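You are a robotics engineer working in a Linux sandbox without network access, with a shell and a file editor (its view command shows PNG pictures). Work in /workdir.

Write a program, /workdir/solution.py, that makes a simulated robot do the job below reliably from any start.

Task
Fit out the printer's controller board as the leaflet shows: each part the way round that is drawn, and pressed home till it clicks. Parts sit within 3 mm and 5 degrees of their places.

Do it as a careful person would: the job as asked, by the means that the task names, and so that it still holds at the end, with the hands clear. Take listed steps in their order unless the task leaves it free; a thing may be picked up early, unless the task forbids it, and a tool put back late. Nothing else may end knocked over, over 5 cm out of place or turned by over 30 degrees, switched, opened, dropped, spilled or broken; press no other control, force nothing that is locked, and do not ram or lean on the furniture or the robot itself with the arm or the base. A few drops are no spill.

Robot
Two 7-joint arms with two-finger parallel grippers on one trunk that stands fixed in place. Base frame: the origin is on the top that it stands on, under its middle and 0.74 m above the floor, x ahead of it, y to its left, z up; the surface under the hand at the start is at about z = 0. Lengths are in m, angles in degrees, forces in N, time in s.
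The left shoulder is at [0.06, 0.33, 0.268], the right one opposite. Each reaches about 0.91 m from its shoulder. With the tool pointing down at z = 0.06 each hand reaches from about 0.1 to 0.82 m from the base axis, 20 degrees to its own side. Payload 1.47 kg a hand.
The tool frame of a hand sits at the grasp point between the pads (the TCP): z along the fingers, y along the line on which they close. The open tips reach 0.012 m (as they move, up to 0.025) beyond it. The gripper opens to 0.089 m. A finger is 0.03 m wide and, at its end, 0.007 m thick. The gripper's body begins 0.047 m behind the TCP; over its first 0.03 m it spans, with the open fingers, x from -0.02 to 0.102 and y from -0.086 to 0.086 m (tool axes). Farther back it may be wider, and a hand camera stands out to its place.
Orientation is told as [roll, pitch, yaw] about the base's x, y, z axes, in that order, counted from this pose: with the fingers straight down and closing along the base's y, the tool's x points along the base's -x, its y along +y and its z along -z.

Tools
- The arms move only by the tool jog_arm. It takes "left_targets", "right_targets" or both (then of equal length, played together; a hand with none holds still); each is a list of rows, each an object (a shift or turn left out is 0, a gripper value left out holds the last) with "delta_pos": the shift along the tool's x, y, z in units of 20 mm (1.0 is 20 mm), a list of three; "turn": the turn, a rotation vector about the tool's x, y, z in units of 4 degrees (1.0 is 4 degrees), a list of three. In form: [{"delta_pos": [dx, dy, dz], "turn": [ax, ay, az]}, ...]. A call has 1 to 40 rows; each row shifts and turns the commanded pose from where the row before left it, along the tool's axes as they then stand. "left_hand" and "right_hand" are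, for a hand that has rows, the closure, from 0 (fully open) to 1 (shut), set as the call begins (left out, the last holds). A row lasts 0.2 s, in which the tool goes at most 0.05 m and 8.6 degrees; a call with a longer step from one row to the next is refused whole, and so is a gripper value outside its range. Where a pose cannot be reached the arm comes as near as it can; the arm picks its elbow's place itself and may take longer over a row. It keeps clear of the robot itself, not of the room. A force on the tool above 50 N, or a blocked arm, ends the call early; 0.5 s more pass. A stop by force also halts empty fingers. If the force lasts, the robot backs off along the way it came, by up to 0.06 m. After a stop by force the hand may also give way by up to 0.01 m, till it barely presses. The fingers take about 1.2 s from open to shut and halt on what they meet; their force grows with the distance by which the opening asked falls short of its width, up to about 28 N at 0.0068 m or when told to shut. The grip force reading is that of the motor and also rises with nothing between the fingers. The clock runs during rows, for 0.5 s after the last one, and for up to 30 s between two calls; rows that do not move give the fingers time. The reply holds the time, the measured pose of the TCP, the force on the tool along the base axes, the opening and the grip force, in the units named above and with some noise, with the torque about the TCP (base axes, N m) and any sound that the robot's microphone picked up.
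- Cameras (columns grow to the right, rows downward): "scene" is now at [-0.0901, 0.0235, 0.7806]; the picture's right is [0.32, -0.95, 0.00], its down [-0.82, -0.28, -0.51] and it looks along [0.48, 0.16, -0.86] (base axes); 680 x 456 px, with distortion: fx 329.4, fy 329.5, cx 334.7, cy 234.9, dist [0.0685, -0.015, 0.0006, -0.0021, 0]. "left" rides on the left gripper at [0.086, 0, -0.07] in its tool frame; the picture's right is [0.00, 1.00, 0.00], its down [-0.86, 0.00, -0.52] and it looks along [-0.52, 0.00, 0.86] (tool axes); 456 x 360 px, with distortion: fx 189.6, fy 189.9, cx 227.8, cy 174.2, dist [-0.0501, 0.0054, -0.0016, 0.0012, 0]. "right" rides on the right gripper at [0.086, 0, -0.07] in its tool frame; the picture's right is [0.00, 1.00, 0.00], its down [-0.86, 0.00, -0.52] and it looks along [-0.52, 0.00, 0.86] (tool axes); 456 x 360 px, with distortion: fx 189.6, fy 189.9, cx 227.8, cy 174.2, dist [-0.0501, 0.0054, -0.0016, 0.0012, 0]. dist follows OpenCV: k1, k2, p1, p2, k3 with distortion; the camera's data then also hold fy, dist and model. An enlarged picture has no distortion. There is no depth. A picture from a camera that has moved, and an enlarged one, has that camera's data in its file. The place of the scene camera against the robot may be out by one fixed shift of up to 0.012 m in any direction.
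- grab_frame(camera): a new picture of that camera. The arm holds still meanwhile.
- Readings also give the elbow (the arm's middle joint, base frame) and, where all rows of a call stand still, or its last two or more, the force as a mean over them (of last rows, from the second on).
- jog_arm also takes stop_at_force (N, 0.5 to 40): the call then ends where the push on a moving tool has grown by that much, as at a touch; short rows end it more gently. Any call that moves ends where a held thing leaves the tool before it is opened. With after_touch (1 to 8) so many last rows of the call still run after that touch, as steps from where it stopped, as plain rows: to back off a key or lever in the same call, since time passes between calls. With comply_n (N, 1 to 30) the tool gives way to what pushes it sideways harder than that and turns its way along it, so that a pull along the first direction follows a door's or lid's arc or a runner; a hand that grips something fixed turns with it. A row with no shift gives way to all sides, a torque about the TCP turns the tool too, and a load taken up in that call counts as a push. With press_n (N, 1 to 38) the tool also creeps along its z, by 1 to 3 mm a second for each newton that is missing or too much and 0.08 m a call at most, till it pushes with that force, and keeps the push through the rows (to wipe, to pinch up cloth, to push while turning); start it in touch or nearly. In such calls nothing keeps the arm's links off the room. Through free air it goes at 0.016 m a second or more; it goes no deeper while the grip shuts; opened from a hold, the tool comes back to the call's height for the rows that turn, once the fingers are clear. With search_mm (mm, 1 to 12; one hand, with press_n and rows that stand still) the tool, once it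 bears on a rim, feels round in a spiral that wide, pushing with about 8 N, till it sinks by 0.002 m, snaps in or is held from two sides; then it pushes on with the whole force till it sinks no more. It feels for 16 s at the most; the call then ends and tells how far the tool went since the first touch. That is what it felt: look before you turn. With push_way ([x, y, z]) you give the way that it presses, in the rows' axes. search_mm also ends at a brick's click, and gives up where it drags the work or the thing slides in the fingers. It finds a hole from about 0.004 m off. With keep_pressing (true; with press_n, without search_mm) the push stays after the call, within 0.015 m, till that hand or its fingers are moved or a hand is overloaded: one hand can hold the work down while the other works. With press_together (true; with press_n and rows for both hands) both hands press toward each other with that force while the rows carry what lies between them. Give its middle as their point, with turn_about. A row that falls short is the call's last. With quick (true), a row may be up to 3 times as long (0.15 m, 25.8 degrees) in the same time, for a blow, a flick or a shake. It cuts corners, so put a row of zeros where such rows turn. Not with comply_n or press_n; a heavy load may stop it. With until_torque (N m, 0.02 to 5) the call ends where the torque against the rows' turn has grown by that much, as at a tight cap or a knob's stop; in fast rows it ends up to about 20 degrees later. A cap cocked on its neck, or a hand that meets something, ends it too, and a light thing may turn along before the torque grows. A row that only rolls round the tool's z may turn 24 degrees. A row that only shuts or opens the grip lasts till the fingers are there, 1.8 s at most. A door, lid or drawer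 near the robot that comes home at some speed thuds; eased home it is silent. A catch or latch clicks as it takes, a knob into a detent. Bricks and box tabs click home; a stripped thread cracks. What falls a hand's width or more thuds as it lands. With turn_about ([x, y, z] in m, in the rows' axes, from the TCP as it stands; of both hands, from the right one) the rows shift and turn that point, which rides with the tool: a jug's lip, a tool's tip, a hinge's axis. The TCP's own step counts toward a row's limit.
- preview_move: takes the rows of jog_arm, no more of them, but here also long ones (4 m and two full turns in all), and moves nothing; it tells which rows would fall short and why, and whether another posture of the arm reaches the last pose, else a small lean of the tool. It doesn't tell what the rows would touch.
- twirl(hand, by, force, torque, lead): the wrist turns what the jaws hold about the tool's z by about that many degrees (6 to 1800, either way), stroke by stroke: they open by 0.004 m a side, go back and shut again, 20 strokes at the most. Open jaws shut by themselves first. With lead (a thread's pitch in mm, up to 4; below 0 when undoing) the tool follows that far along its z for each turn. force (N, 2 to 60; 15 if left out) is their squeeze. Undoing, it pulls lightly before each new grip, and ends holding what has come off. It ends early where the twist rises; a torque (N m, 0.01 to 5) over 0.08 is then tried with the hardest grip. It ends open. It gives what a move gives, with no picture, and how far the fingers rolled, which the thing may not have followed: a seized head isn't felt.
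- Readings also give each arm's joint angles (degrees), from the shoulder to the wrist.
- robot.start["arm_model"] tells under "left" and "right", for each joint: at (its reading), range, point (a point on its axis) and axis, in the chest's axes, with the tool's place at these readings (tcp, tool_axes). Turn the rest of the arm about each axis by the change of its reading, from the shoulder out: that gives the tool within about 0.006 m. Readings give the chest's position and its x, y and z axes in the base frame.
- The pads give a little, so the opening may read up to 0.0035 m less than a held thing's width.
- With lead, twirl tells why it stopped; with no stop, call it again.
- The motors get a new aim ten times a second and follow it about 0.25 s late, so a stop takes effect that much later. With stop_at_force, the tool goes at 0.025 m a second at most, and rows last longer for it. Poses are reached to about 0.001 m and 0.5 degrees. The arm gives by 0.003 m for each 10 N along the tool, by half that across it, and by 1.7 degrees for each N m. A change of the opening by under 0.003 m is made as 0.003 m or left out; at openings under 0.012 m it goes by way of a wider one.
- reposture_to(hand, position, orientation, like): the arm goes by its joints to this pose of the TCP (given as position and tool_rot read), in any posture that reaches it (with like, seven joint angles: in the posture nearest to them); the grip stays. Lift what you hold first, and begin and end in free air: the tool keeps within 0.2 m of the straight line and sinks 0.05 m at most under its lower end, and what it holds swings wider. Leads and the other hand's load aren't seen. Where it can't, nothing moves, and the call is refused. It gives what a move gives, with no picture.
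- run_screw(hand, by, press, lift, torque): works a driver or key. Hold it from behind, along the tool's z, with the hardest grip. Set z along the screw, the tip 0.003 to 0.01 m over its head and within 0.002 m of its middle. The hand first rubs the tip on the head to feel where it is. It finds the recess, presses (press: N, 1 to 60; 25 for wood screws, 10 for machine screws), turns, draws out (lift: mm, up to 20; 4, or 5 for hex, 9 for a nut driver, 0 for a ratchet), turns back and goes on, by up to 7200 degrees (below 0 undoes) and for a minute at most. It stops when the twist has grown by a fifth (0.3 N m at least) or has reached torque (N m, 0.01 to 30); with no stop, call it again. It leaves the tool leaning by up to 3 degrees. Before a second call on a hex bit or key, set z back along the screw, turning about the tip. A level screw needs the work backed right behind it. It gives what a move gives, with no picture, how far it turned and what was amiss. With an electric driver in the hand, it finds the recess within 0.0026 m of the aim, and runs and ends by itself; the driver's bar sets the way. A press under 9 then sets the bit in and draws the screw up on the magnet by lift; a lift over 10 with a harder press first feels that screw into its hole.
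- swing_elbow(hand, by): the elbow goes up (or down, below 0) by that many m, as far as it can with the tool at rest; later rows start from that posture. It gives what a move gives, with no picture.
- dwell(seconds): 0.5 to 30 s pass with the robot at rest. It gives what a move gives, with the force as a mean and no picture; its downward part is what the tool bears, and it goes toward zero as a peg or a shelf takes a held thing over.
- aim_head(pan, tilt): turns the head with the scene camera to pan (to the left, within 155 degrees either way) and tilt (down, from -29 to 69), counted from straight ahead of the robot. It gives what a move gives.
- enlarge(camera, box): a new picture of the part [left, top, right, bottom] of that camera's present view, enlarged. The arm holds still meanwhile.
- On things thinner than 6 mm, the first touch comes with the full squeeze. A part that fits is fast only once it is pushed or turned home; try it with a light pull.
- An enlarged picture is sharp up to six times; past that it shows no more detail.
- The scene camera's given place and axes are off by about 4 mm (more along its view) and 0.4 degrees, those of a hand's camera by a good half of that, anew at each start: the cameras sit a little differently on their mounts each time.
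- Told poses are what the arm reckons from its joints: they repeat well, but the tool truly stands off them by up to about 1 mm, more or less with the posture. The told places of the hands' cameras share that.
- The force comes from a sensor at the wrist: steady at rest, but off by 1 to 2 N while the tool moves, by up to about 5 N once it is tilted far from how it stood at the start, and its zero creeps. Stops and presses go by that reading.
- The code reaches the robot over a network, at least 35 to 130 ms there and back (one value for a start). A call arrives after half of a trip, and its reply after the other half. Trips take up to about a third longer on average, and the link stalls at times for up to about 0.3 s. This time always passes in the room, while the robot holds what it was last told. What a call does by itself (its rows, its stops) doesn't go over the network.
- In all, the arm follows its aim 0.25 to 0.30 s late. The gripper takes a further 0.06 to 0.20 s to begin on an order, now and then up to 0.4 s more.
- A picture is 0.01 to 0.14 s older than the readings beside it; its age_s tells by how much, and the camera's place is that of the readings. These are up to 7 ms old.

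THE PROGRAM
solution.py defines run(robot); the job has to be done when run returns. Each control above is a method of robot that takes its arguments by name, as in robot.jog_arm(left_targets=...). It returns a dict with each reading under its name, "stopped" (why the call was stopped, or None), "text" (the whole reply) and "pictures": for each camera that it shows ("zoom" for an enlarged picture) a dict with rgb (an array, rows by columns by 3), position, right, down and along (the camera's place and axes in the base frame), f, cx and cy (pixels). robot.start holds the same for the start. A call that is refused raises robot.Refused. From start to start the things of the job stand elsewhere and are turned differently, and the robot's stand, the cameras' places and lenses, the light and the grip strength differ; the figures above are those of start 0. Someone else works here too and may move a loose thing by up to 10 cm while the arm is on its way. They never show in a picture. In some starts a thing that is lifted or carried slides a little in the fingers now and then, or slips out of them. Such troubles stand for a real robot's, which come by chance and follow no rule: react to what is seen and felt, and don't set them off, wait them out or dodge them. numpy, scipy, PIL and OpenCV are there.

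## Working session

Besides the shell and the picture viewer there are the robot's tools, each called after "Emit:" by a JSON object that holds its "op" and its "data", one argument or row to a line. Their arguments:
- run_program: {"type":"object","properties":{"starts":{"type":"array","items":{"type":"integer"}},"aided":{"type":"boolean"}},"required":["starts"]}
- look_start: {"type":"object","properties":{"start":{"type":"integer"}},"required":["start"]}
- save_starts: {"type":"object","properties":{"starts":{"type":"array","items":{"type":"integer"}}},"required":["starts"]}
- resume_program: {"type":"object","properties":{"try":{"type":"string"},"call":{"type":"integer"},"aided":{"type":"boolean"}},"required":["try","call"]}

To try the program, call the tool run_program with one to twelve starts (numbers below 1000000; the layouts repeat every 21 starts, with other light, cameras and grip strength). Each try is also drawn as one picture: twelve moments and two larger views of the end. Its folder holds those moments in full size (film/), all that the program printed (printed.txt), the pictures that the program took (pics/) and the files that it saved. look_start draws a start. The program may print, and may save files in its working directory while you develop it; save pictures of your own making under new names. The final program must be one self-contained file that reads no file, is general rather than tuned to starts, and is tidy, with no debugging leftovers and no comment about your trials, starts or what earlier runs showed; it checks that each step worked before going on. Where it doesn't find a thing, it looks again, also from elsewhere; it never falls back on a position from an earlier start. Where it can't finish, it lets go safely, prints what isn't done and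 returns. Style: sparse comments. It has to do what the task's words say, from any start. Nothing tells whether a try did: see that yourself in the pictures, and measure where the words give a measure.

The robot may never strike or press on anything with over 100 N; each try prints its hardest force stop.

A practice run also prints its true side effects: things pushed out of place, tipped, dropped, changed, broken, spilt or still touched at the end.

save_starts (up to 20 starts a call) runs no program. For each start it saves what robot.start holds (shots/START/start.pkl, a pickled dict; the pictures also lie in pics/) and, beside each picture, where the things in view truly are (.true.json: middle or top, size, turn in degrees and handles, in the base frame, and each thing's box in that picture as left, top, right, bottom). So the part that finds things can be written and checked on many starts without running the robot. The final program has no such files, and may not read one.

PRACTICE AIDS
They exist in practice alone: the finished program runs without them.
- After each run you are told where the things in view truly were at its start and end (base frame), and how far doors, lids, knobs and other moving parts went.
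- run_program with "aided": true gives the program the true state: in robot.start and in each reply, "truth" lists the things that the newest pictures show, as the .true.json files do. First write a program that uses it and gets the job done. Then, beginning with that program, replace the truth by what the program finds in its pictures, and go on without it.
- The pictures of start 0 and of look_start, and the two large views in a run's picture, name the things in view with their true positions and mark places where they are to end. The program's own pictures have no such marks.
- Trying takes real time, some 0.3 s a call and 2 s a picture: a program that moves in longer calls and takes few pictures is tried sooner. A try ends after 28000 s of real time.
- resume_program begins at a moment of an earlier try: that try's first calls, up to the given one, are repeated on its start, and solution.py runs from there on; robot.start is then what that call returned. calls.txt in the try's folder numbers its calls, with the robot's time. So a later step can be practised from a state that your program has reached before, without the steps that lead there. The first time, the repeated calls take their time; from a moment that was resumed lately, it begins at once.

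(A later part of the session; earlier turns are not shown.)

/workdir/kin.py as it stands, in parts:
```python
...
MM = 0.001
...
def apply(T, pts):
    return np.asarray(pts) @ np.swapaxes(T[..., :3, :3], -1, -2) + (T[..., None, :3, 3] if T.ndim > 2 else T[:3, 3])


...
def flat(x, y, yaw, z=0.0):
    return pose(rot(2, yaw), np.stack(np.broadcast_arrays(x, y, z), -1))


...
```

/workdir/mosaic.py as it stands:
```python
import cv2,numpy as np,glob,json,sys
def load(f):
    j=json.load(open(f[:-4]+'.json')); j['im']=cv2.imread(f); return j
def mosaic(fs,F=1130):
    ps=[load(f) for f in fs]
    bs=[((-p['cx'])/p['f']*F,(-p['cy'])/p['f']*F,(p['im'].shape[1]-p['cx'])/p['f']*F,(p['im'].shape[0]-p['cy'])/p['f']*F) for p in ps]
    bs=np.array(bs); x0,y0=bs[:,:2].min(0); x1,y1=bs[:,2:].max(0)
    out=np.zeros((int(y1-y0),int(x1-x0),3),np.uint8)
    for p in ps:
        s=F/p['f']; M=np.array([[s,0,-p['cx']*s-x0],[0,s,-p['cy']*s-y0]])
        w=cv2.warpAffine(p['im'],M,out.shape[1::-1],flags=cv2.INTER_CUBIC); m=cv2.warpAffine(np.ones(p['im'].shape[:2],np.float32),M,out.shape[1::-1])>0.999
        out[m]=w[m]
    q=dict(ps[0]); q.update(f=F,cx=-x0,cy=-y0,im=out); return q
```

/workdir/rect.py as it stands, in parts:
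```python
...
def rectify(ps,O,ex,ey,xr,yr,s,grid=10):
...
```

Emit:
{"op": "run_program", "data": {
  "starts": [0,1,9,12],
  "aided": true
}}

```text
start 0: the program ran to its end; ended at 12 s after 14 calls; force stops 0; side effects: none; picture: runs/010_start0/film.png
truly, at the start (base frame, m): controller board middle [0.267, 0.364, 0.044], turned 119.0 degrees; pillar middle [0.205, 0.255, 0.018], turned 119.0 degrees; pillar middle [0.1, 0.194, 0.018], turned -23.0 degrees; yellow relay middle [0.115, 0.062, 0.008], turned 46.0 degrees; motor driver middle [0.423, 0.111, 0.008], turned -46.0 degrees; motor driver middle [0.668, 0.531, 0.008], turned 116.0 degrees; wide terminal middle [0.55, 0.245, 0.007], turned 76.0 degrees; motor driver middle [0.51, 0.301, 0.008], turned -135.0 degrees; motor driver middle [0.272, 0.165, 0.008], turned 120.0 degrees; blue fuse middle [0.066, 0.138, 0.002], turned -71.0 degrees; blue fuse middle [0.335, 0.175, 0.002], turned -95.0 degrees; radio module middle [0.209, 0.097, 0.008], turned 172.0 degrees; motor driver middle [0.621, 0.572, 0.008], turned 163.0 degrees; narrow terminal middle [0.186, 0.138, 0.007], turned -130.0 degrees; narrow terminal middle [0.35, -0.053, 0.007], turned 72.0 degrees; memory card middle [0.235, -0.023, 0.02], turned -146.0 degrees
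truly, at the end (base frame, m): controller board middle [0.267, 0.364, 0.044], turned 119.0 degrees; pillar middle [0.205, 0.255, 0.018], turned 119.0 degrees; pillar middle [0.1, 0.194, 0.018], turned -23.0 degrees; yellow relay middle [0.115, 0.062, 0.008], turned 46.0 degrees; motor driver middle [0.423, 0.111, 0.008], turned -46.0 degrees; motor driver middle [0.668, 0.531, 0.008], turned 116.0 degrees; wide terminal middle [0.55, 0.245, 0.007], turned 76.0 degrees; motor driver middle [0.51, 0.301, 0.008], turned -135.0 degrees; motor driver middle [0.272, 0.165, 0.008], turned 120.0 degrees; blue fuse middle [0.066, 0.138, 0.002], turned -71.0 degrees; blue fuse middle [0.335, 0.175, 0.002], turned -95.0 degrees; radio module middle [0.209, 0.097, 0.008], turned 172.0 degrees; motor driver middle [0.621, 0.572, 0.008], turned 163.0 degrees; narrow terminal middle [0.186, 0.138, 0.007], turned -130.0 degrees; narrow terminal middle [0.35, -0.053, 0.007], turned 72.0 degrees; memory card middle [0.235, -0.023, 0.02], turned -146.0 degrees
real 9325.88911819458 9361.350184440613

start 1: the program ran to its end; ended at 12 s after 14 calls; force stops 0; side effects: none; picture: runs/010_start1/film.png
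truly, at the start (base frame, m): controller board middle [0.525, 0.075, 0.044], turned -84.0 degrees; pillar middle [0.29, 0.07, 0.018], turned -55.0 degrees; pillar middle [0.319, -0.168, 0.018], turned -101.0 degrees; yellow relay middle [0.215, 0.13, 0.008], turned -57.0 degrees; motor driver middle [0.539, -0.073, 0.008], turned -165.0 degrees; motor driver middle [0.819, 0.092, 0.008], turned 101.0 degrees; wide terminal middle [0.755, 0.035, 0.007], turned 94.0 degrees; motor driver middle [0.645, 0.098, 0.008], turned -139.0 degrees; motor driver middle [0.642, -0.117, 0.008], turned -71.0 degrees; blue fuse middle [0.451, 0.285, 0.002], turned -13.0 degrees; blue fuse middle [0.391, 0.002, 0.002], turned -87.0 degrees; radio module middle [0.403, 0.105, 0.008], turned -8.0 degrees; motor driver middle [0.722, -0.075, 0.008], turned -166.0 degrees; narrow terminal middle [0.329, 0.048, 0.007], turned -79.0 degrees; narrow terminal middle [0.2, -0.001, 0.007], turned 149.0 degrees; memory card middle [0.304, -0.029, 0.02], turned 180.0 degrees
truly, at the end (base frame, m): controller board middle [0.525, 0.075, 0.044], turned -84.0 degrees; pillar middle [0.29, 0.07, 0.018], turned -55.0 degrees; pillar middle [0.319, -0.168, 0.018], turned -101.0 degrees; yellow relay middle [0.215, 0.13, 0.008], turned -57.0 degrees; motor driver middle [0.539, -0.073, 0.008], turned -165.0 degrees; motor driver middle [0.819, 0.092, 0.008], turned 101.0 degrees; wide terminal middle [0.755, 0.035, 0.007], turned 94.0 degrees; motor driver middle [0.645, 0.098, 0.008], turned -139.0 degrees; motor driver middle [0.642, -0.117, 0.008], turned -71.0 degrees; blue fuse middle [0.451, 0.285, 0.002], turned -13.0 degrees; blue fuse middle [0.391, 0.002, 0.002], turned -87.0 degrees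; radio module middle [0.403, 0.105, 0.008], turned -8.0 degrees; motor driver middle [0.722, -0.075, 0.008], turned -166.0 degrees; narrow terminal middle [0.329, 0.048, 0.007], turned -79.0 degrees; narrow terminal middle [0.2, -0.001, 0.007], turned 149.0 degrees; memory card middle [0.304, -0.029, 0.02], turned 180.0 degrees
real 9327.145216703415 9363.83765411377

start 9: the program ran to its end; ended at 9 s after 14 calls; force stops 1, the hardest at 50 N; side effects: none; picture: runs/010_start9/film.png
truly, at the start (base frame, m): controller board middle [0.171, -0.131, 0.044], turned 170.0 degrees; pillar middle [0.148, -0.43, 0.018], turned -33.0 degrees; pillar middle [0.369, -0.105, 0.018], turned 129.0 degrees; yellow relay middle [0.26, -0.315, 0.008], turned 59.0 degrees; motor driver middle [0.175, 0.195, 0.008], turned -142.0 degrees; motor driver middle [0.407, 0.003, 0.008], turned -63.0 degrees; wide terminal middle [0.238, 0.134, 0.007], turned -58.0 degrees; motor driver middle [0.226, 0.086, 0.008], turned 109.0 degrees; motor driver middle [0.229, -0.002, 0.008], turned 87.0 degrees; blue fuse middle [0.177, -0.279, 0.002], turned -8.0 degrees; blue fuse middle [0.344, -0.253, 0.002], turned 103.0 degrees; radio module middle [0.39, -0.329, 0.008], turned 13.0 degrees; motor driver middle [0.139, 0.075, 0.008], turned -34.0 degrees; narrow terminal middle [0.011, -0.231, 0.007], turned -9.0 degrees; narrow terminal middle [0.352, -0.163, 0.007], turned -174.0 degrees; memory card middle [0.322, -0.443, 0.02], turned -93.0 degrees
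truly, at the end (base frame, m): controller board middle [0.171, -0.131, 0.044], turned 170.0 degrees; pillar middle [0.369, -0.105, 0.018], turned 129.0 degrees; yellow relay middle [0.26, -0.315, 0.008], turned 59.0 degrees; motor driver middle [0.175, 0.195, 0.008], turned -142.0 degrees; motor driver middle [0.407, 0.003, 0.008], turned -63.0 degrees; wide terminal middle [0.238, 0.134, 0.007], turned -58.0 degrees; motor driver middle [0.226, 0.086, 0.008], turned 109.0 degrees; motor driver middle [0.229, -0.002, 0.008], turned 87.0 degrees; blue fuse middle [0.177, -0.279, 0.002], turned -8.0 degrees; blue fuse middle [0.344, -0.253, 0.002], turned 103.0 degrees; radio module middle [0.39, -0.329, 0.008], turned 13.0 degrees; motor driver middle [0.139, 0.075, 0.008], turned -34.0 degrees; narrow terminal middle [0.011, -0.231, 0.007], turned -9.0 degrees; narrow terminal middle [0.352, -0.163, 0.007], turned -174.0 degrees; memory card middle [0.322, -0.443, 0.02], turned -93.0 degrees; fan bridge middle [0.379, 0.154, 0.009], turned 88.0 degrees
real 9326.622442245483 9357.128440141678

start 12: the program ran to its end; ended at 10 s after 14 calls; force stops 0; side effects: none; picture: runs/010_start12/film.png
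truly, at the start (base frame, m): controller board middle [0.464, 0.572, 0.044], turned 114.0 degrees; pillar middle [0.217, 0.028, 0.018], turned -94.0 degrees; pillar middle [0.389, 0.255, 0.018], turned 99.0 degrees; yellow relay middle [0.146, 0.128, 0.008], turned -40.0 degrees; motor driver middle [0.535, 0.204, 0.008], turned -13.0 degrees; motor driver middle [0.452, 0.325, 0.008], turned 129.0 degrees; wide terminal middle [0.624, 0.507, 0.007], turned -139.0 degrees; motor driver middle [0.478, 0.155, 0.008], turned 53.0 degrees; motor driver middle [0.32, 0.371, 0.008], turned -157.0 degrees; blue fuse middle [0.499, 0.31, 0.002], turned 110.0 degrees; blue fuse middle [0.238, -0.071, 0.002], turned 166.0 degrees; radio module middle [0.248, 0.33, 0.008], turned -17.0 degrees; motor driver middle [0.4, 0.349, 0.008], turned -10.0 degrees; narrow terminal middle [0.207, -0.046, 0.007], turned -133.0 degrees; narrow terminal middle [0.306, -0.056, 0.007], turned 141.0 degrees; memory card middle [0.315, 0.067, 0.02], turned -146.0 degrees
truly, at the end (base frame, m): controller board middle [0.464, 0.572, 0.044], turned 114.0 degrees; pillar middle [0.217, 0.028, 0.018], turned -94.0 degrees; pillar middle [0.389, 0.255, 0.018], turned 99.0 degrees; yellow relay middle [0.146, 0.128, 0.008], turned -40.0 degrees; motor driver middle [0.535, 0.204, 0.008], turned -13.0 degrees; motor driver middle [0.452, 0.325, 0.008], turned 129.0 degrees; wide terminal middle [0.624, 0.507, 0.007], turned -139.0 degrees; motor driver middle [0.478, 0.155, 0.008], turned 53.0 degrees; motor driver middle [0.32, 0.371, 0.008], turned -157.0 degrees; blue fuse middle [0.499, 0.31, 0.002], turned 110.0 degrees; blue fuse middle [0.238, -0.071, 0.002], turned 166.0 degrees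; radio module middle [0.248, 0.33, 0.008], turned -17.0 degrees; motor driver middle [0.4, 0.349, 0.008], turned -10.0 degrees; narrow terminal middle [0.207, -0.046, 0.007], turned -133.0 degrees; narrow terminal middle [0.306, -0.056, 0.007], turned 141.0 degrees; memory card middle [0.315, 0.067, 0.02], turned -146.0 degrees
real 9326.566952705383 9358.906693220139
```

```bash
cd /workdir; ls runs; python3 -c "
from mosaic import *
ds=sorted(glob.glob('runs/*'))[-4:]
ims=[cv2.imread(sorted(glob.glob(d+'/pics/*scene.png'))[-1]) for d in ds]
cv2.imwrite('/tmp/a.png',np.vstack([np.hstack(ims[:2]),np.hstack(ims[2:])]))
"
```

```text
002_start1
003_start1
004_start1
005_start1
006_start1
007_start1
008_start2
009_start2
010_start0
010_start1
010_start12
010_start9
```

View /tmp/a.png

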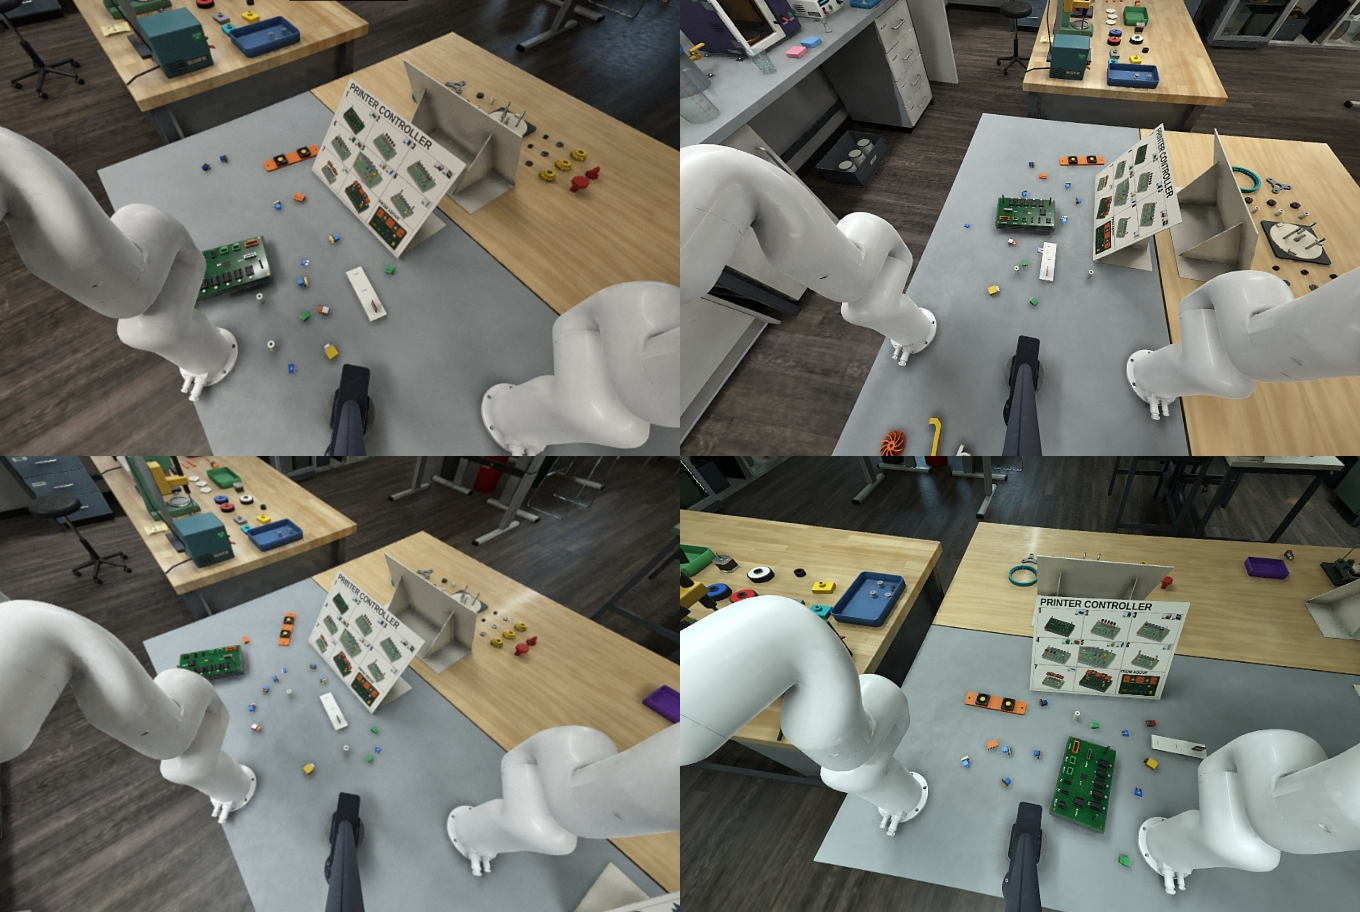

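```bash
cd /workdir; cat runs/010_start9/calls.txt | head -5; python3 -c "
import pickle,cv2,glob,numpy as np
o=pickle.load(open('runs/010_start9/o.pkl','rb')); print(o[0].keys())
ims=[cv2.imread(f) for f in sorted(glob.glob('runs/010_start9/film/*'))]; print(ims[0].shape, sorted(glob.glob('runs/010_start9/film/*')))
a=[cv2.imread(f'shots/9/pics/000_{c}.png') for c in ('left','right')]
cv2.imwrite('/tmp/a.png',np.hstack([cv2.resize(i,(540,360)) for i in (ims[3],ims[6])]+a))
"
```

```text
1 1.4 s jog_arm
2 4.4 s reposture_to
3 6.3 s reposture_to
4 7.7 s aim_head
5 7.8 s grab_frame
dict_keys(['stopped', 'text', 'taken', 'truth', 'pictures'])
(400, 640, 3) ['runs/010_start9/film/00_0s.png', 'runs/010_start9/film/01_0s.png', 'runs/010_start9/film/02_6s.png', 'runs/010_start9/film/03_6s.png', 'runs/010_start9/film/04_6s.png', 'runs/010_start9/film/05_6s.png', 'runs/010_start9/film/06_8s.png', 'runs/010_start9/film/07_8s.png', 'runs/010_start9/film/08_8s.png', 'runs/010_start9/film/09_8s.png', 'runs/010_start9/film/10_9s.png', 'runs/010_start9/film/11_9s.png']
```

View /workdir/runs/010_start9/film.png

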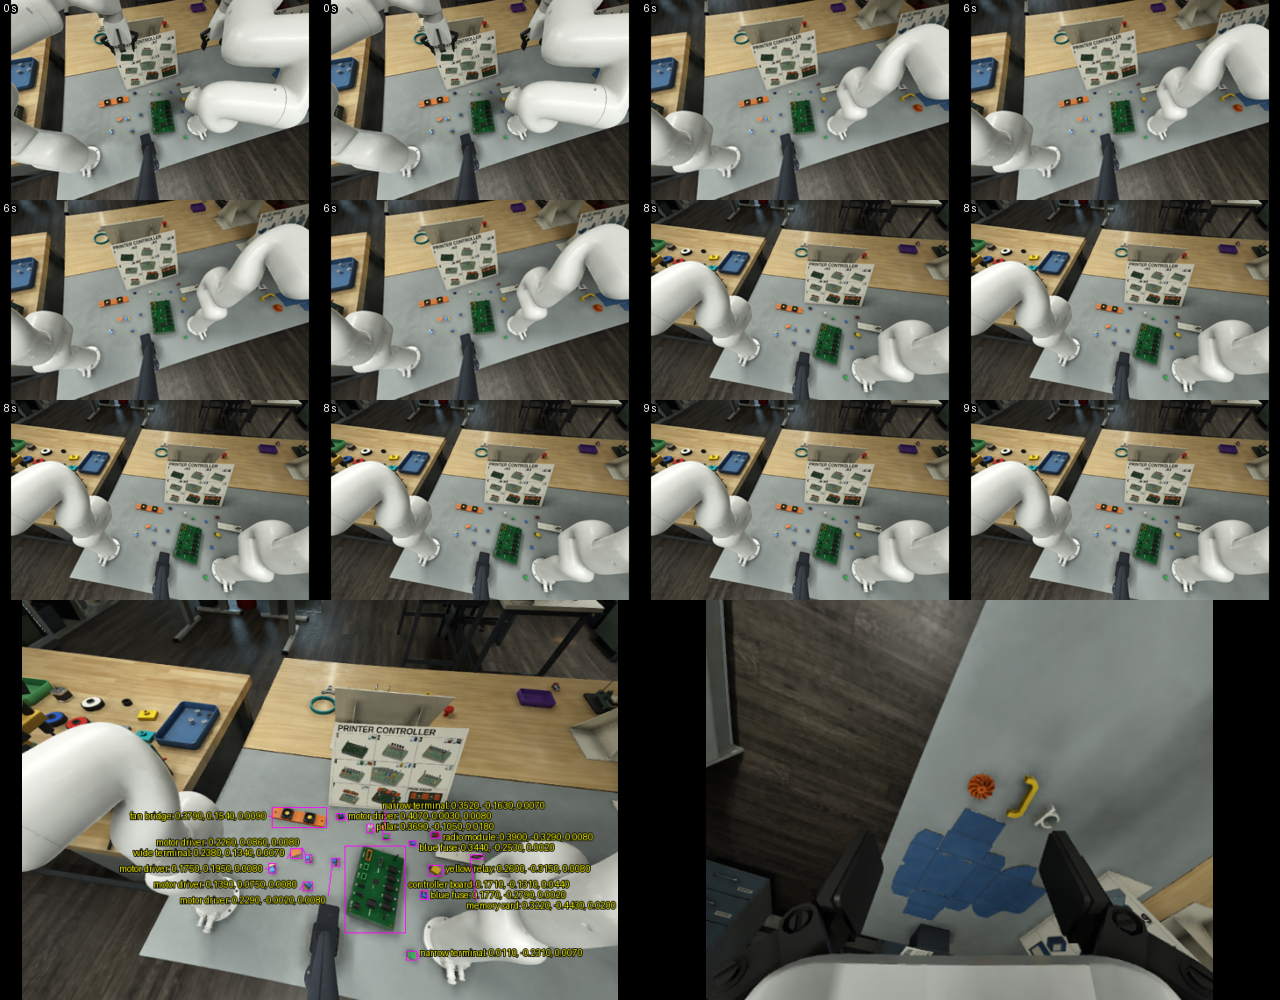

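```bash
cd /workdir; cp solution.py survey.py; cat kin.py > solution.py; cat >> solution.py <<'E'
def run(robot):
    for pan in (70, -80):
        robot.aim_head(pan=pan, tilt=35); robot.grab_frame(camera='scene')
E
```

```text
(no output)
```

Emit:
{"op": "run_program", "data": {
  "starts": [9,12],
  "aided": true
}}

```text
start 9: the program ran to its end; ended at 5 s after 4 calls; force stops 0; side effects: none; picture: runs/011_start9/film.png
truly, at the start (base frame, m): controller board middle [0.171, -0.131, 0.044], turned 170.0 degrees; pillar middle [0.148, -0.43, 0.018], turned -33.0 degrees; pillar middle [0.369, -0.105, 0.018], turned 129.0 degrees; yellow relay middle [0.26, -0.315, 0.008], turned 59.0 degrees; motor driver middle [0.175, 0.195, 0.008], turned -142.0 degrees; motor driver middle [0.407, 0.003, 0.008], turned -63.0 degrees; wide terminal middle [0.238, 0.134, 0.007], turned -58.0 degrees; motor driver middle [0.226, 0.086, 0.008], turned 109.0 degrees; motor driver middle [0.229, -0.002, 0.008], turned 87.0 degrees; blue fuse middle [0.177, -0.279, 0.002], turned -8.0 degrees; blue fuse middle [0.344, -0.253, 0.002], turned 103.0 degrees; radio module middle [0.39, -0.329, 0.008], turned 13.0 degrees; motor driver middle [0.139, 0.075, 0.008], turned -34.0 degrees; narrow terminal middle [0.011, -0.231, 0.007], turned -9.0 degrees; narrow terminal middle [0.352, -0.163, 0.007], turned -174.0 degrees; memory card middle [0.322, -0.443, 0.02], turned -93.0 degrees
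truly, at the end (base frame, m): controller board middle [0.171, -0.131, 0.044], turned 170.0 degrees; pillar middle [0.148, -0.43, 0.018], turned -33.0 degrees; pillar middle [0.369, -0.105, 0.018], turned 129.0 degrees; yellow relay middle [0.26, -0.315, 0.008], turned 59.0 degrees; motor driver middle [0.407, 0.003, 0.008], turned -63.0 degrees; motor driver middle [0.229, -0.002, 0.008], turned 87.0 degrees; blue fuse middle [0.177, -0.279, 0.002], turned -8.0 degrees; blue fuse middle [0.344, -0.253, 0.002], turned 103.0 degrees; radio module middle [0.39, -0.329, 0.008], turned 13.0 degrees; narrow terminal middle [0.352, -0.163, 0.007], turned -174.0 degrees; memory card middle [0.322, -0.443, 0.02], turned -93.0 degrees; fan bridge middle [0.379, 0.154, 0.009], turned 88.0 degrees; leaflet middle [0.562, -0.148, 0.133], turned -85.0 degrees; module holder middle [0.325, -0.397, 0.005], turned -93.0 degrees

start 12: the program ran to its end; ended at 5 s after 4 calls; force stops 0; side effects: none; picture: runs/011_start12/film.png
truly, at the start (base frame, m): controller board middle [0.464, 0.572, 0.044], turned 114.0 degrees; pillar middle [0.217, 0.028, 0.018], turned -94.0 degrees; pillar middle [0.389, 0.255, 0.018], turned 99.0 degrees; yellow relay middle [0.146, 0.128, 0.008], turned -40.0 degrees; motor driver middle [0.535, 0.204, 0.008], turned -13.0 degrees; motor driver middle [0.452, 0.325, 0.008], turned 129.0 degrees; wide terminal middle [0.624, 0.507, 0.007], turned -139.0 degrees; motor driver middle [0.478, 0.155, 0.008], turned 53.0 degrees; motor driver middle [0.32, 0.371, 0.008], turned -157.0 degrees; blue fuse middle [0.499, 0.31, 0.002], turned 110.0 degrees; blue fuse middle [0.238, -0.071, 0.002], turned 166.0 degrees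; radio module middle [0.248, 0.33, 0.008], turned -17.0 degrees; motor driver middle [0.4, 0.349, 0.008], turned -10.0 degrees; narrow terminal middle [0.207, -0.046, 0.007], turned -133.0 degrees; narrow terminal middle [0.306, -0.056, 0.007], turned 141.0 degrees; memory card middle [0.315, 0.067, 0.02], turned -146.0 degrees
truly, at the end (base frame, m): controller board middle [0.464, 0.572, 0.044], turned 114.0 degrees; pillar middle [0.217, 0.028, 0.018], turned -94.0 degrees; pillar middle [0.389, 0.255, 0.018], turned 99.0 degrees; yellow relay middle [0.146, 0.128, 0.008], turned -40.0 degrees; motor driver middle [0.535, 0.204, 0.008], turned -13.0 degrees; motor driver middle [0.452, 0.325, 0.008], turned 129.0 degrees; wide terminal middle [0.624, 0.507, 0.007], turned -139.0 degrees; motor driver middle [0.478, 0.155, 0.008], turned 53.0 degrees; motor driver middle [0.32, 0.371, 0.008], turned -157.0 degrees; blue fuse middle [0.499, 0.31, 0.002], turned 110.0 degrees; blue fuse middle [0.238, -0.071, 0.002], turned 166.0 degrees; radio module middle [0.248, 0.33, 0.008], turned -17.0 degrees; motor driver middle [0.4, 0.349, 0.008], turned -10.0 degrees; narrow terminal middle [0.207, -0.046, 0.007], turned -133.0 degrees; narrow terminal middle [0.306, -0.056, 0.007], turned 141.0 degrees; memory card middle [0.315, 0.067, 0.02], turned -146.0 degrees
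```

```bash
cd /workdir; python3 -c "
from mosaic import *
ims=[cv2.imread(f) for d in ('runs/011_start9','runs/011_start12') for f in sorted(glob.glob(d+'/pics/*scene.png'))[1:]]
cv2.imwrite('/tmp/a.png',np.vstack([np.hstack(ims[:2]),np.hstack(ims[2:])]))
"
```

```text
(no output)
```

View /tmp/a.png

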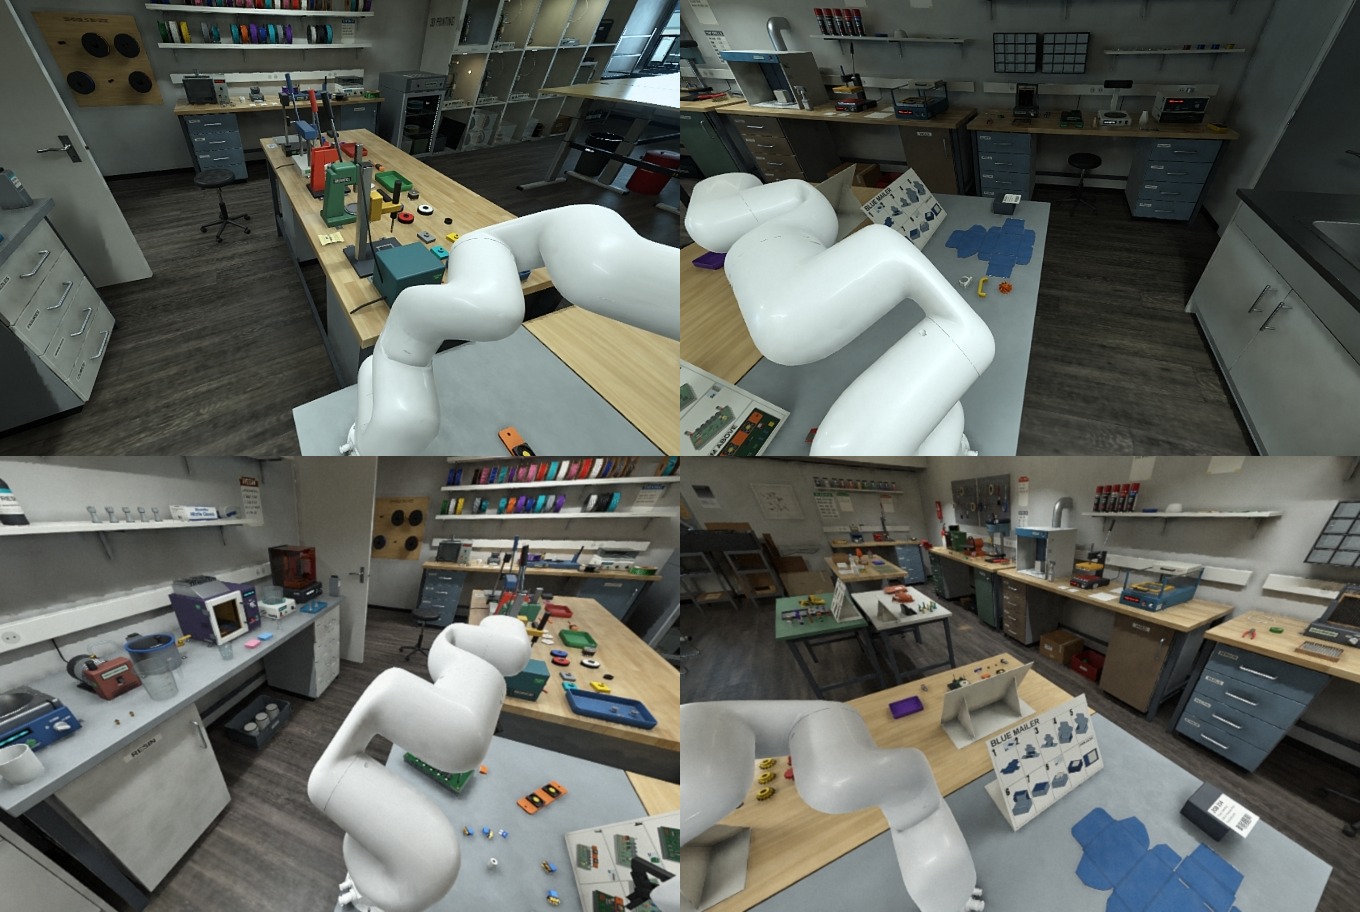

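```bash
cd /workdir
python3 - <<'E'
from rect import *
from kin import *
ps=pickle.load(open('runs/007_start1/zooms.pkl','rb'))
B=flat(0.525,0.075,-84)
V=[ps[0:12],ps[12:24],ps[24:36]]
for name,(x,y) in dict(label=(-20,-52),drv=(0,36),radio=(64,0),relay=(80,-40),fuse=(22,-40),power=(-80,-42),heat=(-5,-42),card=(-68,-2),chip=(0,0)).items():
    res=[]
    for z in np.arange(26,50,0.25):
        ims=[cv2.cvtColor(rectify(v,apply(B,[x*MM,y*MM,z*MM]),B[:3,0],B[:3,1],(-12,12),(-8,8),5,0),cv2.COLOR_BGR2GRAY).astype('f4') for v in V]
        g=[np.hypot(cv2.Sobel(i,-1,1,0),cv2.Sobel(i,-1,0,1)) for i in ims]
        res.append((z,np.corrcoef(g[0].ravel(),g[1].ravel())[0,1]))
    res=np.array(res); print(name,res[res[:,1].argmax()])
E
```

```text
label [41.5         0.67525834]
drv [48.75        0.88185053]
radio [47.5         0.55334501]
relay [47.25       0.6220257]
fuse [49.25        0.60387639]
power [35.5        0.6791116]
heat [49.5         0.52480014]
card [34.5         0.26924494]
chip [42.5         0.85755698]
```

```bash
cd /workdir; python3 - <<'E'
from rect import *
from kin import *
ps=pickle.load(open('runs/007_start1/zooms.pkl','rb'))
B=flat(0.525,0.075,-84)
im=rectify(ps[:12],apply(B,[0,0,0.049]),B[:3,0],B[:3,1],(-112,112),(-68,68),8,10)
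im=np.clip(255*(im/255.)**0.7,0,255).astype('u1')
cv2.imwrite('/tmp/a.png',im)
E
```

```text
(no output)
```

View /tmp/a.png

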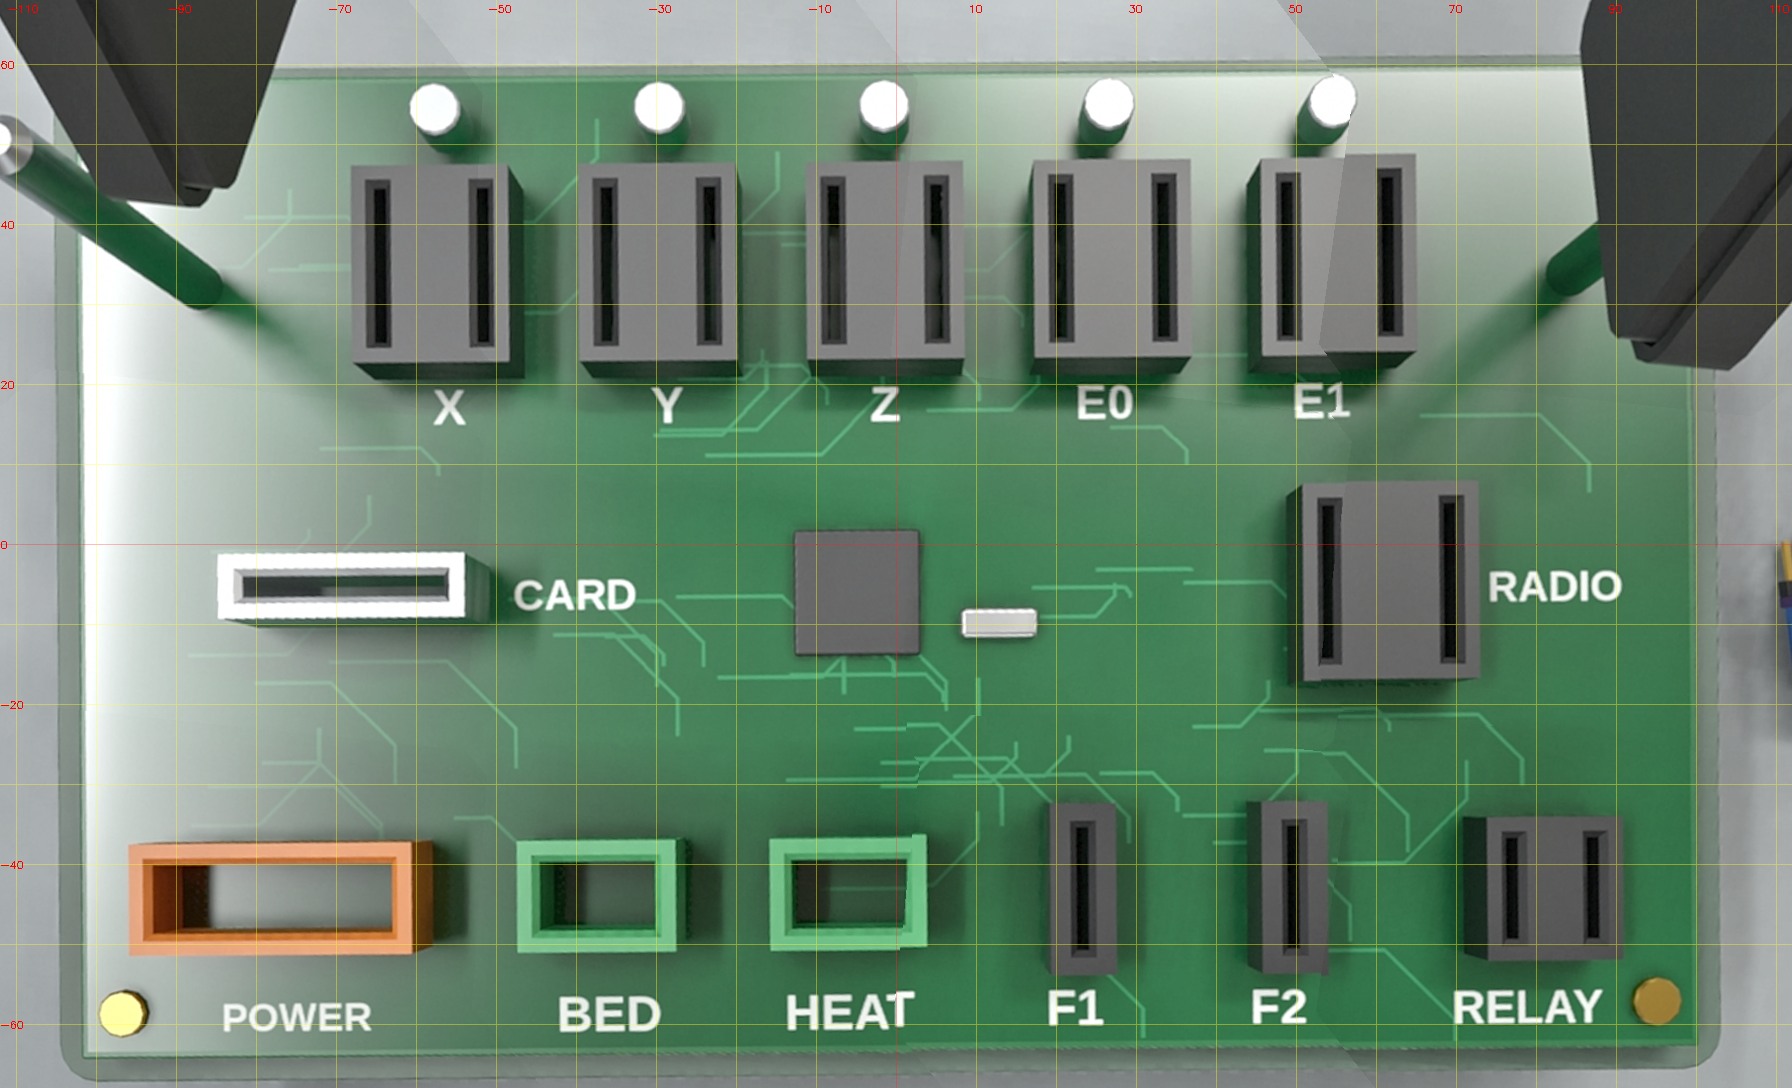

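```bash
cd /workdir; python3 - <<'E'
from kin import *
import pickle
np.set_printoptions(precision=4,suppress=True,linewidth=150)
ps=pickle.load(open('runs/007_start1/zooms.pkl','rb'))
for v in (0,12):
  V=ps[v:v+12]
  for i,p in enumerate(V): print(i,p['position'],p['along'],p['f'],p['cx'],p['cy'],p['age_s'])
  for i in range(12):
    for j in range(i+1,12):
        a,b=V[i],V[j]; s=a['f']/b['f']
        M=np.array([[s,0,a['cx']-b['cx']*s],[0,s,a['cy']-b['cy']*s]])
        g=lambda p: cv2.cvtColor(p['rgb'],cv2.COLOR_RGB2GRAY).astype('f4')
        w=cv2.warpAffine(g(b),M,(456,360),flags=cv2.INTER_CUBIC); m=cv2.warpAffine(np.ones((360,456),'f4'),M,(456,360))>0.999
        ys,xs=np.nonzero(m)
        if len(ys)<12000: continue
        A=g(a)[ys.min():ys.max(),xs.min():xs.max()]; W=w[ys.min():ys.max(),xs.min():xs.max()]
        try:
            cc,H=cv2.findTransformECC(A,W,np.eye(2,3,dtype='f4'),cv2.MOTION_TRANSLATION)
            print((i,j),H[:,2].round(2),round(cc,2),end='; ')
        except Exception as e: pass
  print()
E
```

```text
0 [0.495  0.0719 0.2448] [ 0.1421  0.0009 -0.9899] 1095.4 692.3 369.4 0.039
1 [0.4949 0.0719 0.2448] [ 0.1418  0.0003 -0.9899] 1102.0 658.7 132.6 0.033
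2 [0.4949 0.072  0.2451] [ 0.1423  0.0012 -0.9899] 1096.7 622.8 -85.4 0.036
3 [0.4951 0.072  0.2453] [ 0.143   0.0023 -0.9898] 1122.9 407.2 408.1 0.049
4 [0.4949 0.0717 0.2453] [ 0.1431  0.0023 -0.9898] 1128.2 377.1 162.6 0.053
5 [0.495  0.0717 0.2453] [ 0.143   0.0023 -0.9898] 1117.7 346.9 -63.4 0.046
6 [0.495  0.0717 0.2453] [ 0.143   0.0023 -0.9898] 1124.7 83.0 437.8 0.04
7 [0.495  0.0717 0.2454] [ 0.1431  0.0023 -0.9898] 1130.5 58.3 198.6 0.023
8 [0.495  0.0717 0.2454] [ 0.1432  0.0023 -0.9897] 1119.4 41.4 -34.1 0.05
9 [0.495  0.0717 0.2454] [ 0.1432  0.0023 -0.9897] 1102.0 -210.6 464.5 0.044
10 [0.495  0.0717 0.2455] [ 0.1433  0.0023 -0.9897] 1110.0 -224.2 228.1 0.024
11 [0.495  0.0717 0.2455] [ 0.1433  0.0023 -0.9897] 1099.4 -233.6 -3.5 0.05
(0, 1) [0.79 1.56] 1.0; (0, 3) [-0.97  0.67] 1.0; (0, 4) [-1.23 -0.7 ] 0.99; (1, 2) [-0.49  0.4 ] 0.99; (1, 3) [-1.91 -0.71] 0.99; (1, 4) [-2.11 -2.75] 1.0; (1, 5) [-1.82 -3.02] 1.0; (2, 4) [-1.57 -3.27] 1.0; (2, 5) [-1.21 -3.49] 1.0; (3, 4) [-0.46 -1.53] 0.99; (3, 6) [-0.1  -1.38] 1.0; (3, 7) [ 0.03 -2.13] 1.0; (4, 5) [ 0.43 -0.25] 1.0; (4, 6) [ 0.57 -0.21] 0.98; (4, 7) [ 0.59 -0.53] 1.0; (4, 8) [ 0.71 -0.82] 1.0; (5, 7) [ 0.06 -0.21] 1.0; (5, 8) [ 0.14 -0.62] 1.0; (6, 7) [-0.1  -0.36] 0.98; (6, 9) [-0.19 -0.48] 0.99; (6, 10) [-0.37 -0.43] 0.95; (7, 8) [ 0.32 -0.33] 0.99; (7, 9) [ 0.05 -0.55] 0.94; (7, 10) [ 0.02 -0.37] 1.0; (7, 11) [ 0.1  -0.53] 1.0; (8, 10) [-0.49 -0.08] 1.0; (8, 11) [-0.36 -0.24] 1.0; (9, 10) [-0.48 -0.02] 1.0; (10, 11) [ 0.39 -0.1 ] 1.0; 
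0 [0.3554 0.0753 0.2047] [ 0.6611 -0.003  -0.7503] 1099.4 687.2 239.3 0.025
1 [0.3553 0.0752 0.2044] [ 0.6605 -0.0035 -0.7509] 1107.3 612.9 79.0 0.051
2 [0.3554 0.0752 0.2044] [ 0.6604 -0.0036 -0.751 ] 1107.3 553.9 -45.2 0.055
3 [0.3555 0.0753 0.2045] [ 0.6604 -0.0034 -0.7509] 1127.7 413.3 264.7 0.038
4 [0.3555 0.0753 0.2046] [ 0.6603 -0.0035 -0.751 ] 1127.7 371.2 102.6 0.042
5 [0.3556 0.0753 0.2046] [ 0.6601 -0.0035 -0.7512] 1122.9 335.2 -28.6 0.032
6 [0.3556 0.0753 0.2046] [ 0.66   -0.0035 -0.7513] 1131.7 94.5 294.9 0.035
7 [0.3556 0.0753 0.2046] [ 0.66   -0.0036 -0.7513] 1129.2 88.6 120.8 0.052
8 [0.3556 0.0753 0.2046] [ 0.6599 -0.0036 -0.7513] 1124.7 83.0 -10.7 0.032
9 [0.3556 0.0753 0.2046] [ 0.6599 -0.0036 -0.7514] 1108.7 -200.2 322.8 0.049
10 [0.3556 0.0753 0.2046] [ 0.6599 -0.0036 -0.7514] 1114.1 -171.8 144.2 0.033
11 [0.3556 0.0753 0.2046] [ 0.6598 -0.0036 -0.7514] 1110.0 -147.5 7.8 0.036
(0, 1) [-0.14  0.98] 1.0; (0, 2) [0.46 2.7 ] 1.0; (0, 3) [0.33 2.32] 1.0; (0, 4) [0.03 1.71] 1.0; (1, 2) [0.59 1.42] 0.99; (1, 3) [0.6  1.33] 1.0; (1, 4) [0.3  0.65] 1.0; (1, 5) [0.36 1.18] 0.99; (2, 3) [-0.16 -0.4 ] 0.99; (2, 4) [-0.45 -1.  ] 1.0; (2, 5) [-0.39 -0.49] 1.0; (3, 4) [-0.3  -0.79] 1.0; (3, 5) [-0.29 -0.6 ] 1.0; (3, 6) [-0.2  -0.43] 1.0; (3, 7) [-0.16 -0.58] 1.0; (4, 5) [0.01 0.31] 1.0; (4, 6) [0.17 0.53] 1.0; (4, 7) [0.16 0.33] 1.0; (4, 8) [0.18 0.16] 1.0; (5, 7) [0.13 0.23] 1.0; (5, 8) [ 0.18 -0.19] 1.0; (6, 7) [ 0.05 -0.34] 1.0; (6, 8) [-0.01 -0.67] 1.0; (6, 9) [-0.22  0.13] 1.0; (6, 10) [-0.35 -0.09] 1.0; (6, 11) [-0.34 -0.5 ] 1.0; (7, 8) [-0.06 -0.36] 1.0; (7, 9) [-0.31  0.45] 1.0; (7, 10) [-0.44  0.29] 1.0; (7, 11) [-0.41 -0.21] 1.0; (8, 10) [-0.35  0.61] 1.0; (8, 11) [-0.37  0.15] 1.0; (9, 10) [-0.24 -0.24] 1.0; (9, 11) [-0.49 -0.65] 1.0; (10, 11) [-0.08 -0.54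] 1.0; 
```

```bash
cd /workdir; python3 - <<'E'
from rect import *
from kin import *
ps=pickle.load(open('runs/007_start1/zooms.pkl','rb'))[36:]
ims=[]
for i,(P,yaw,z) in [(0,([0.539,-0.073],-165,14)),(2,([0.391,0.002],-87,4.5)),(5,([0.403,0.105],-8,10)),(8,([0.329,0.048],-79,14)),(14,([0.215,0.13],-57,16)),(17,([0.29,0.07],0,36))]:
    B=flat(*P,yaw,z*MM)
    im=rectify([ps[i]],B[:3,3],B[:3,0],B[:3,1],(-21,21),(-21,21),14,5)
    ims.append(np.clip(255*(im/255.)**0.8,0,255).astype('u1'))
cv2.imwrite('/tmp/a.png',np.vstack([np.hstack(ims[:3]),np.hstack(ims[3:])]))
E
```

```text
(no output)
```

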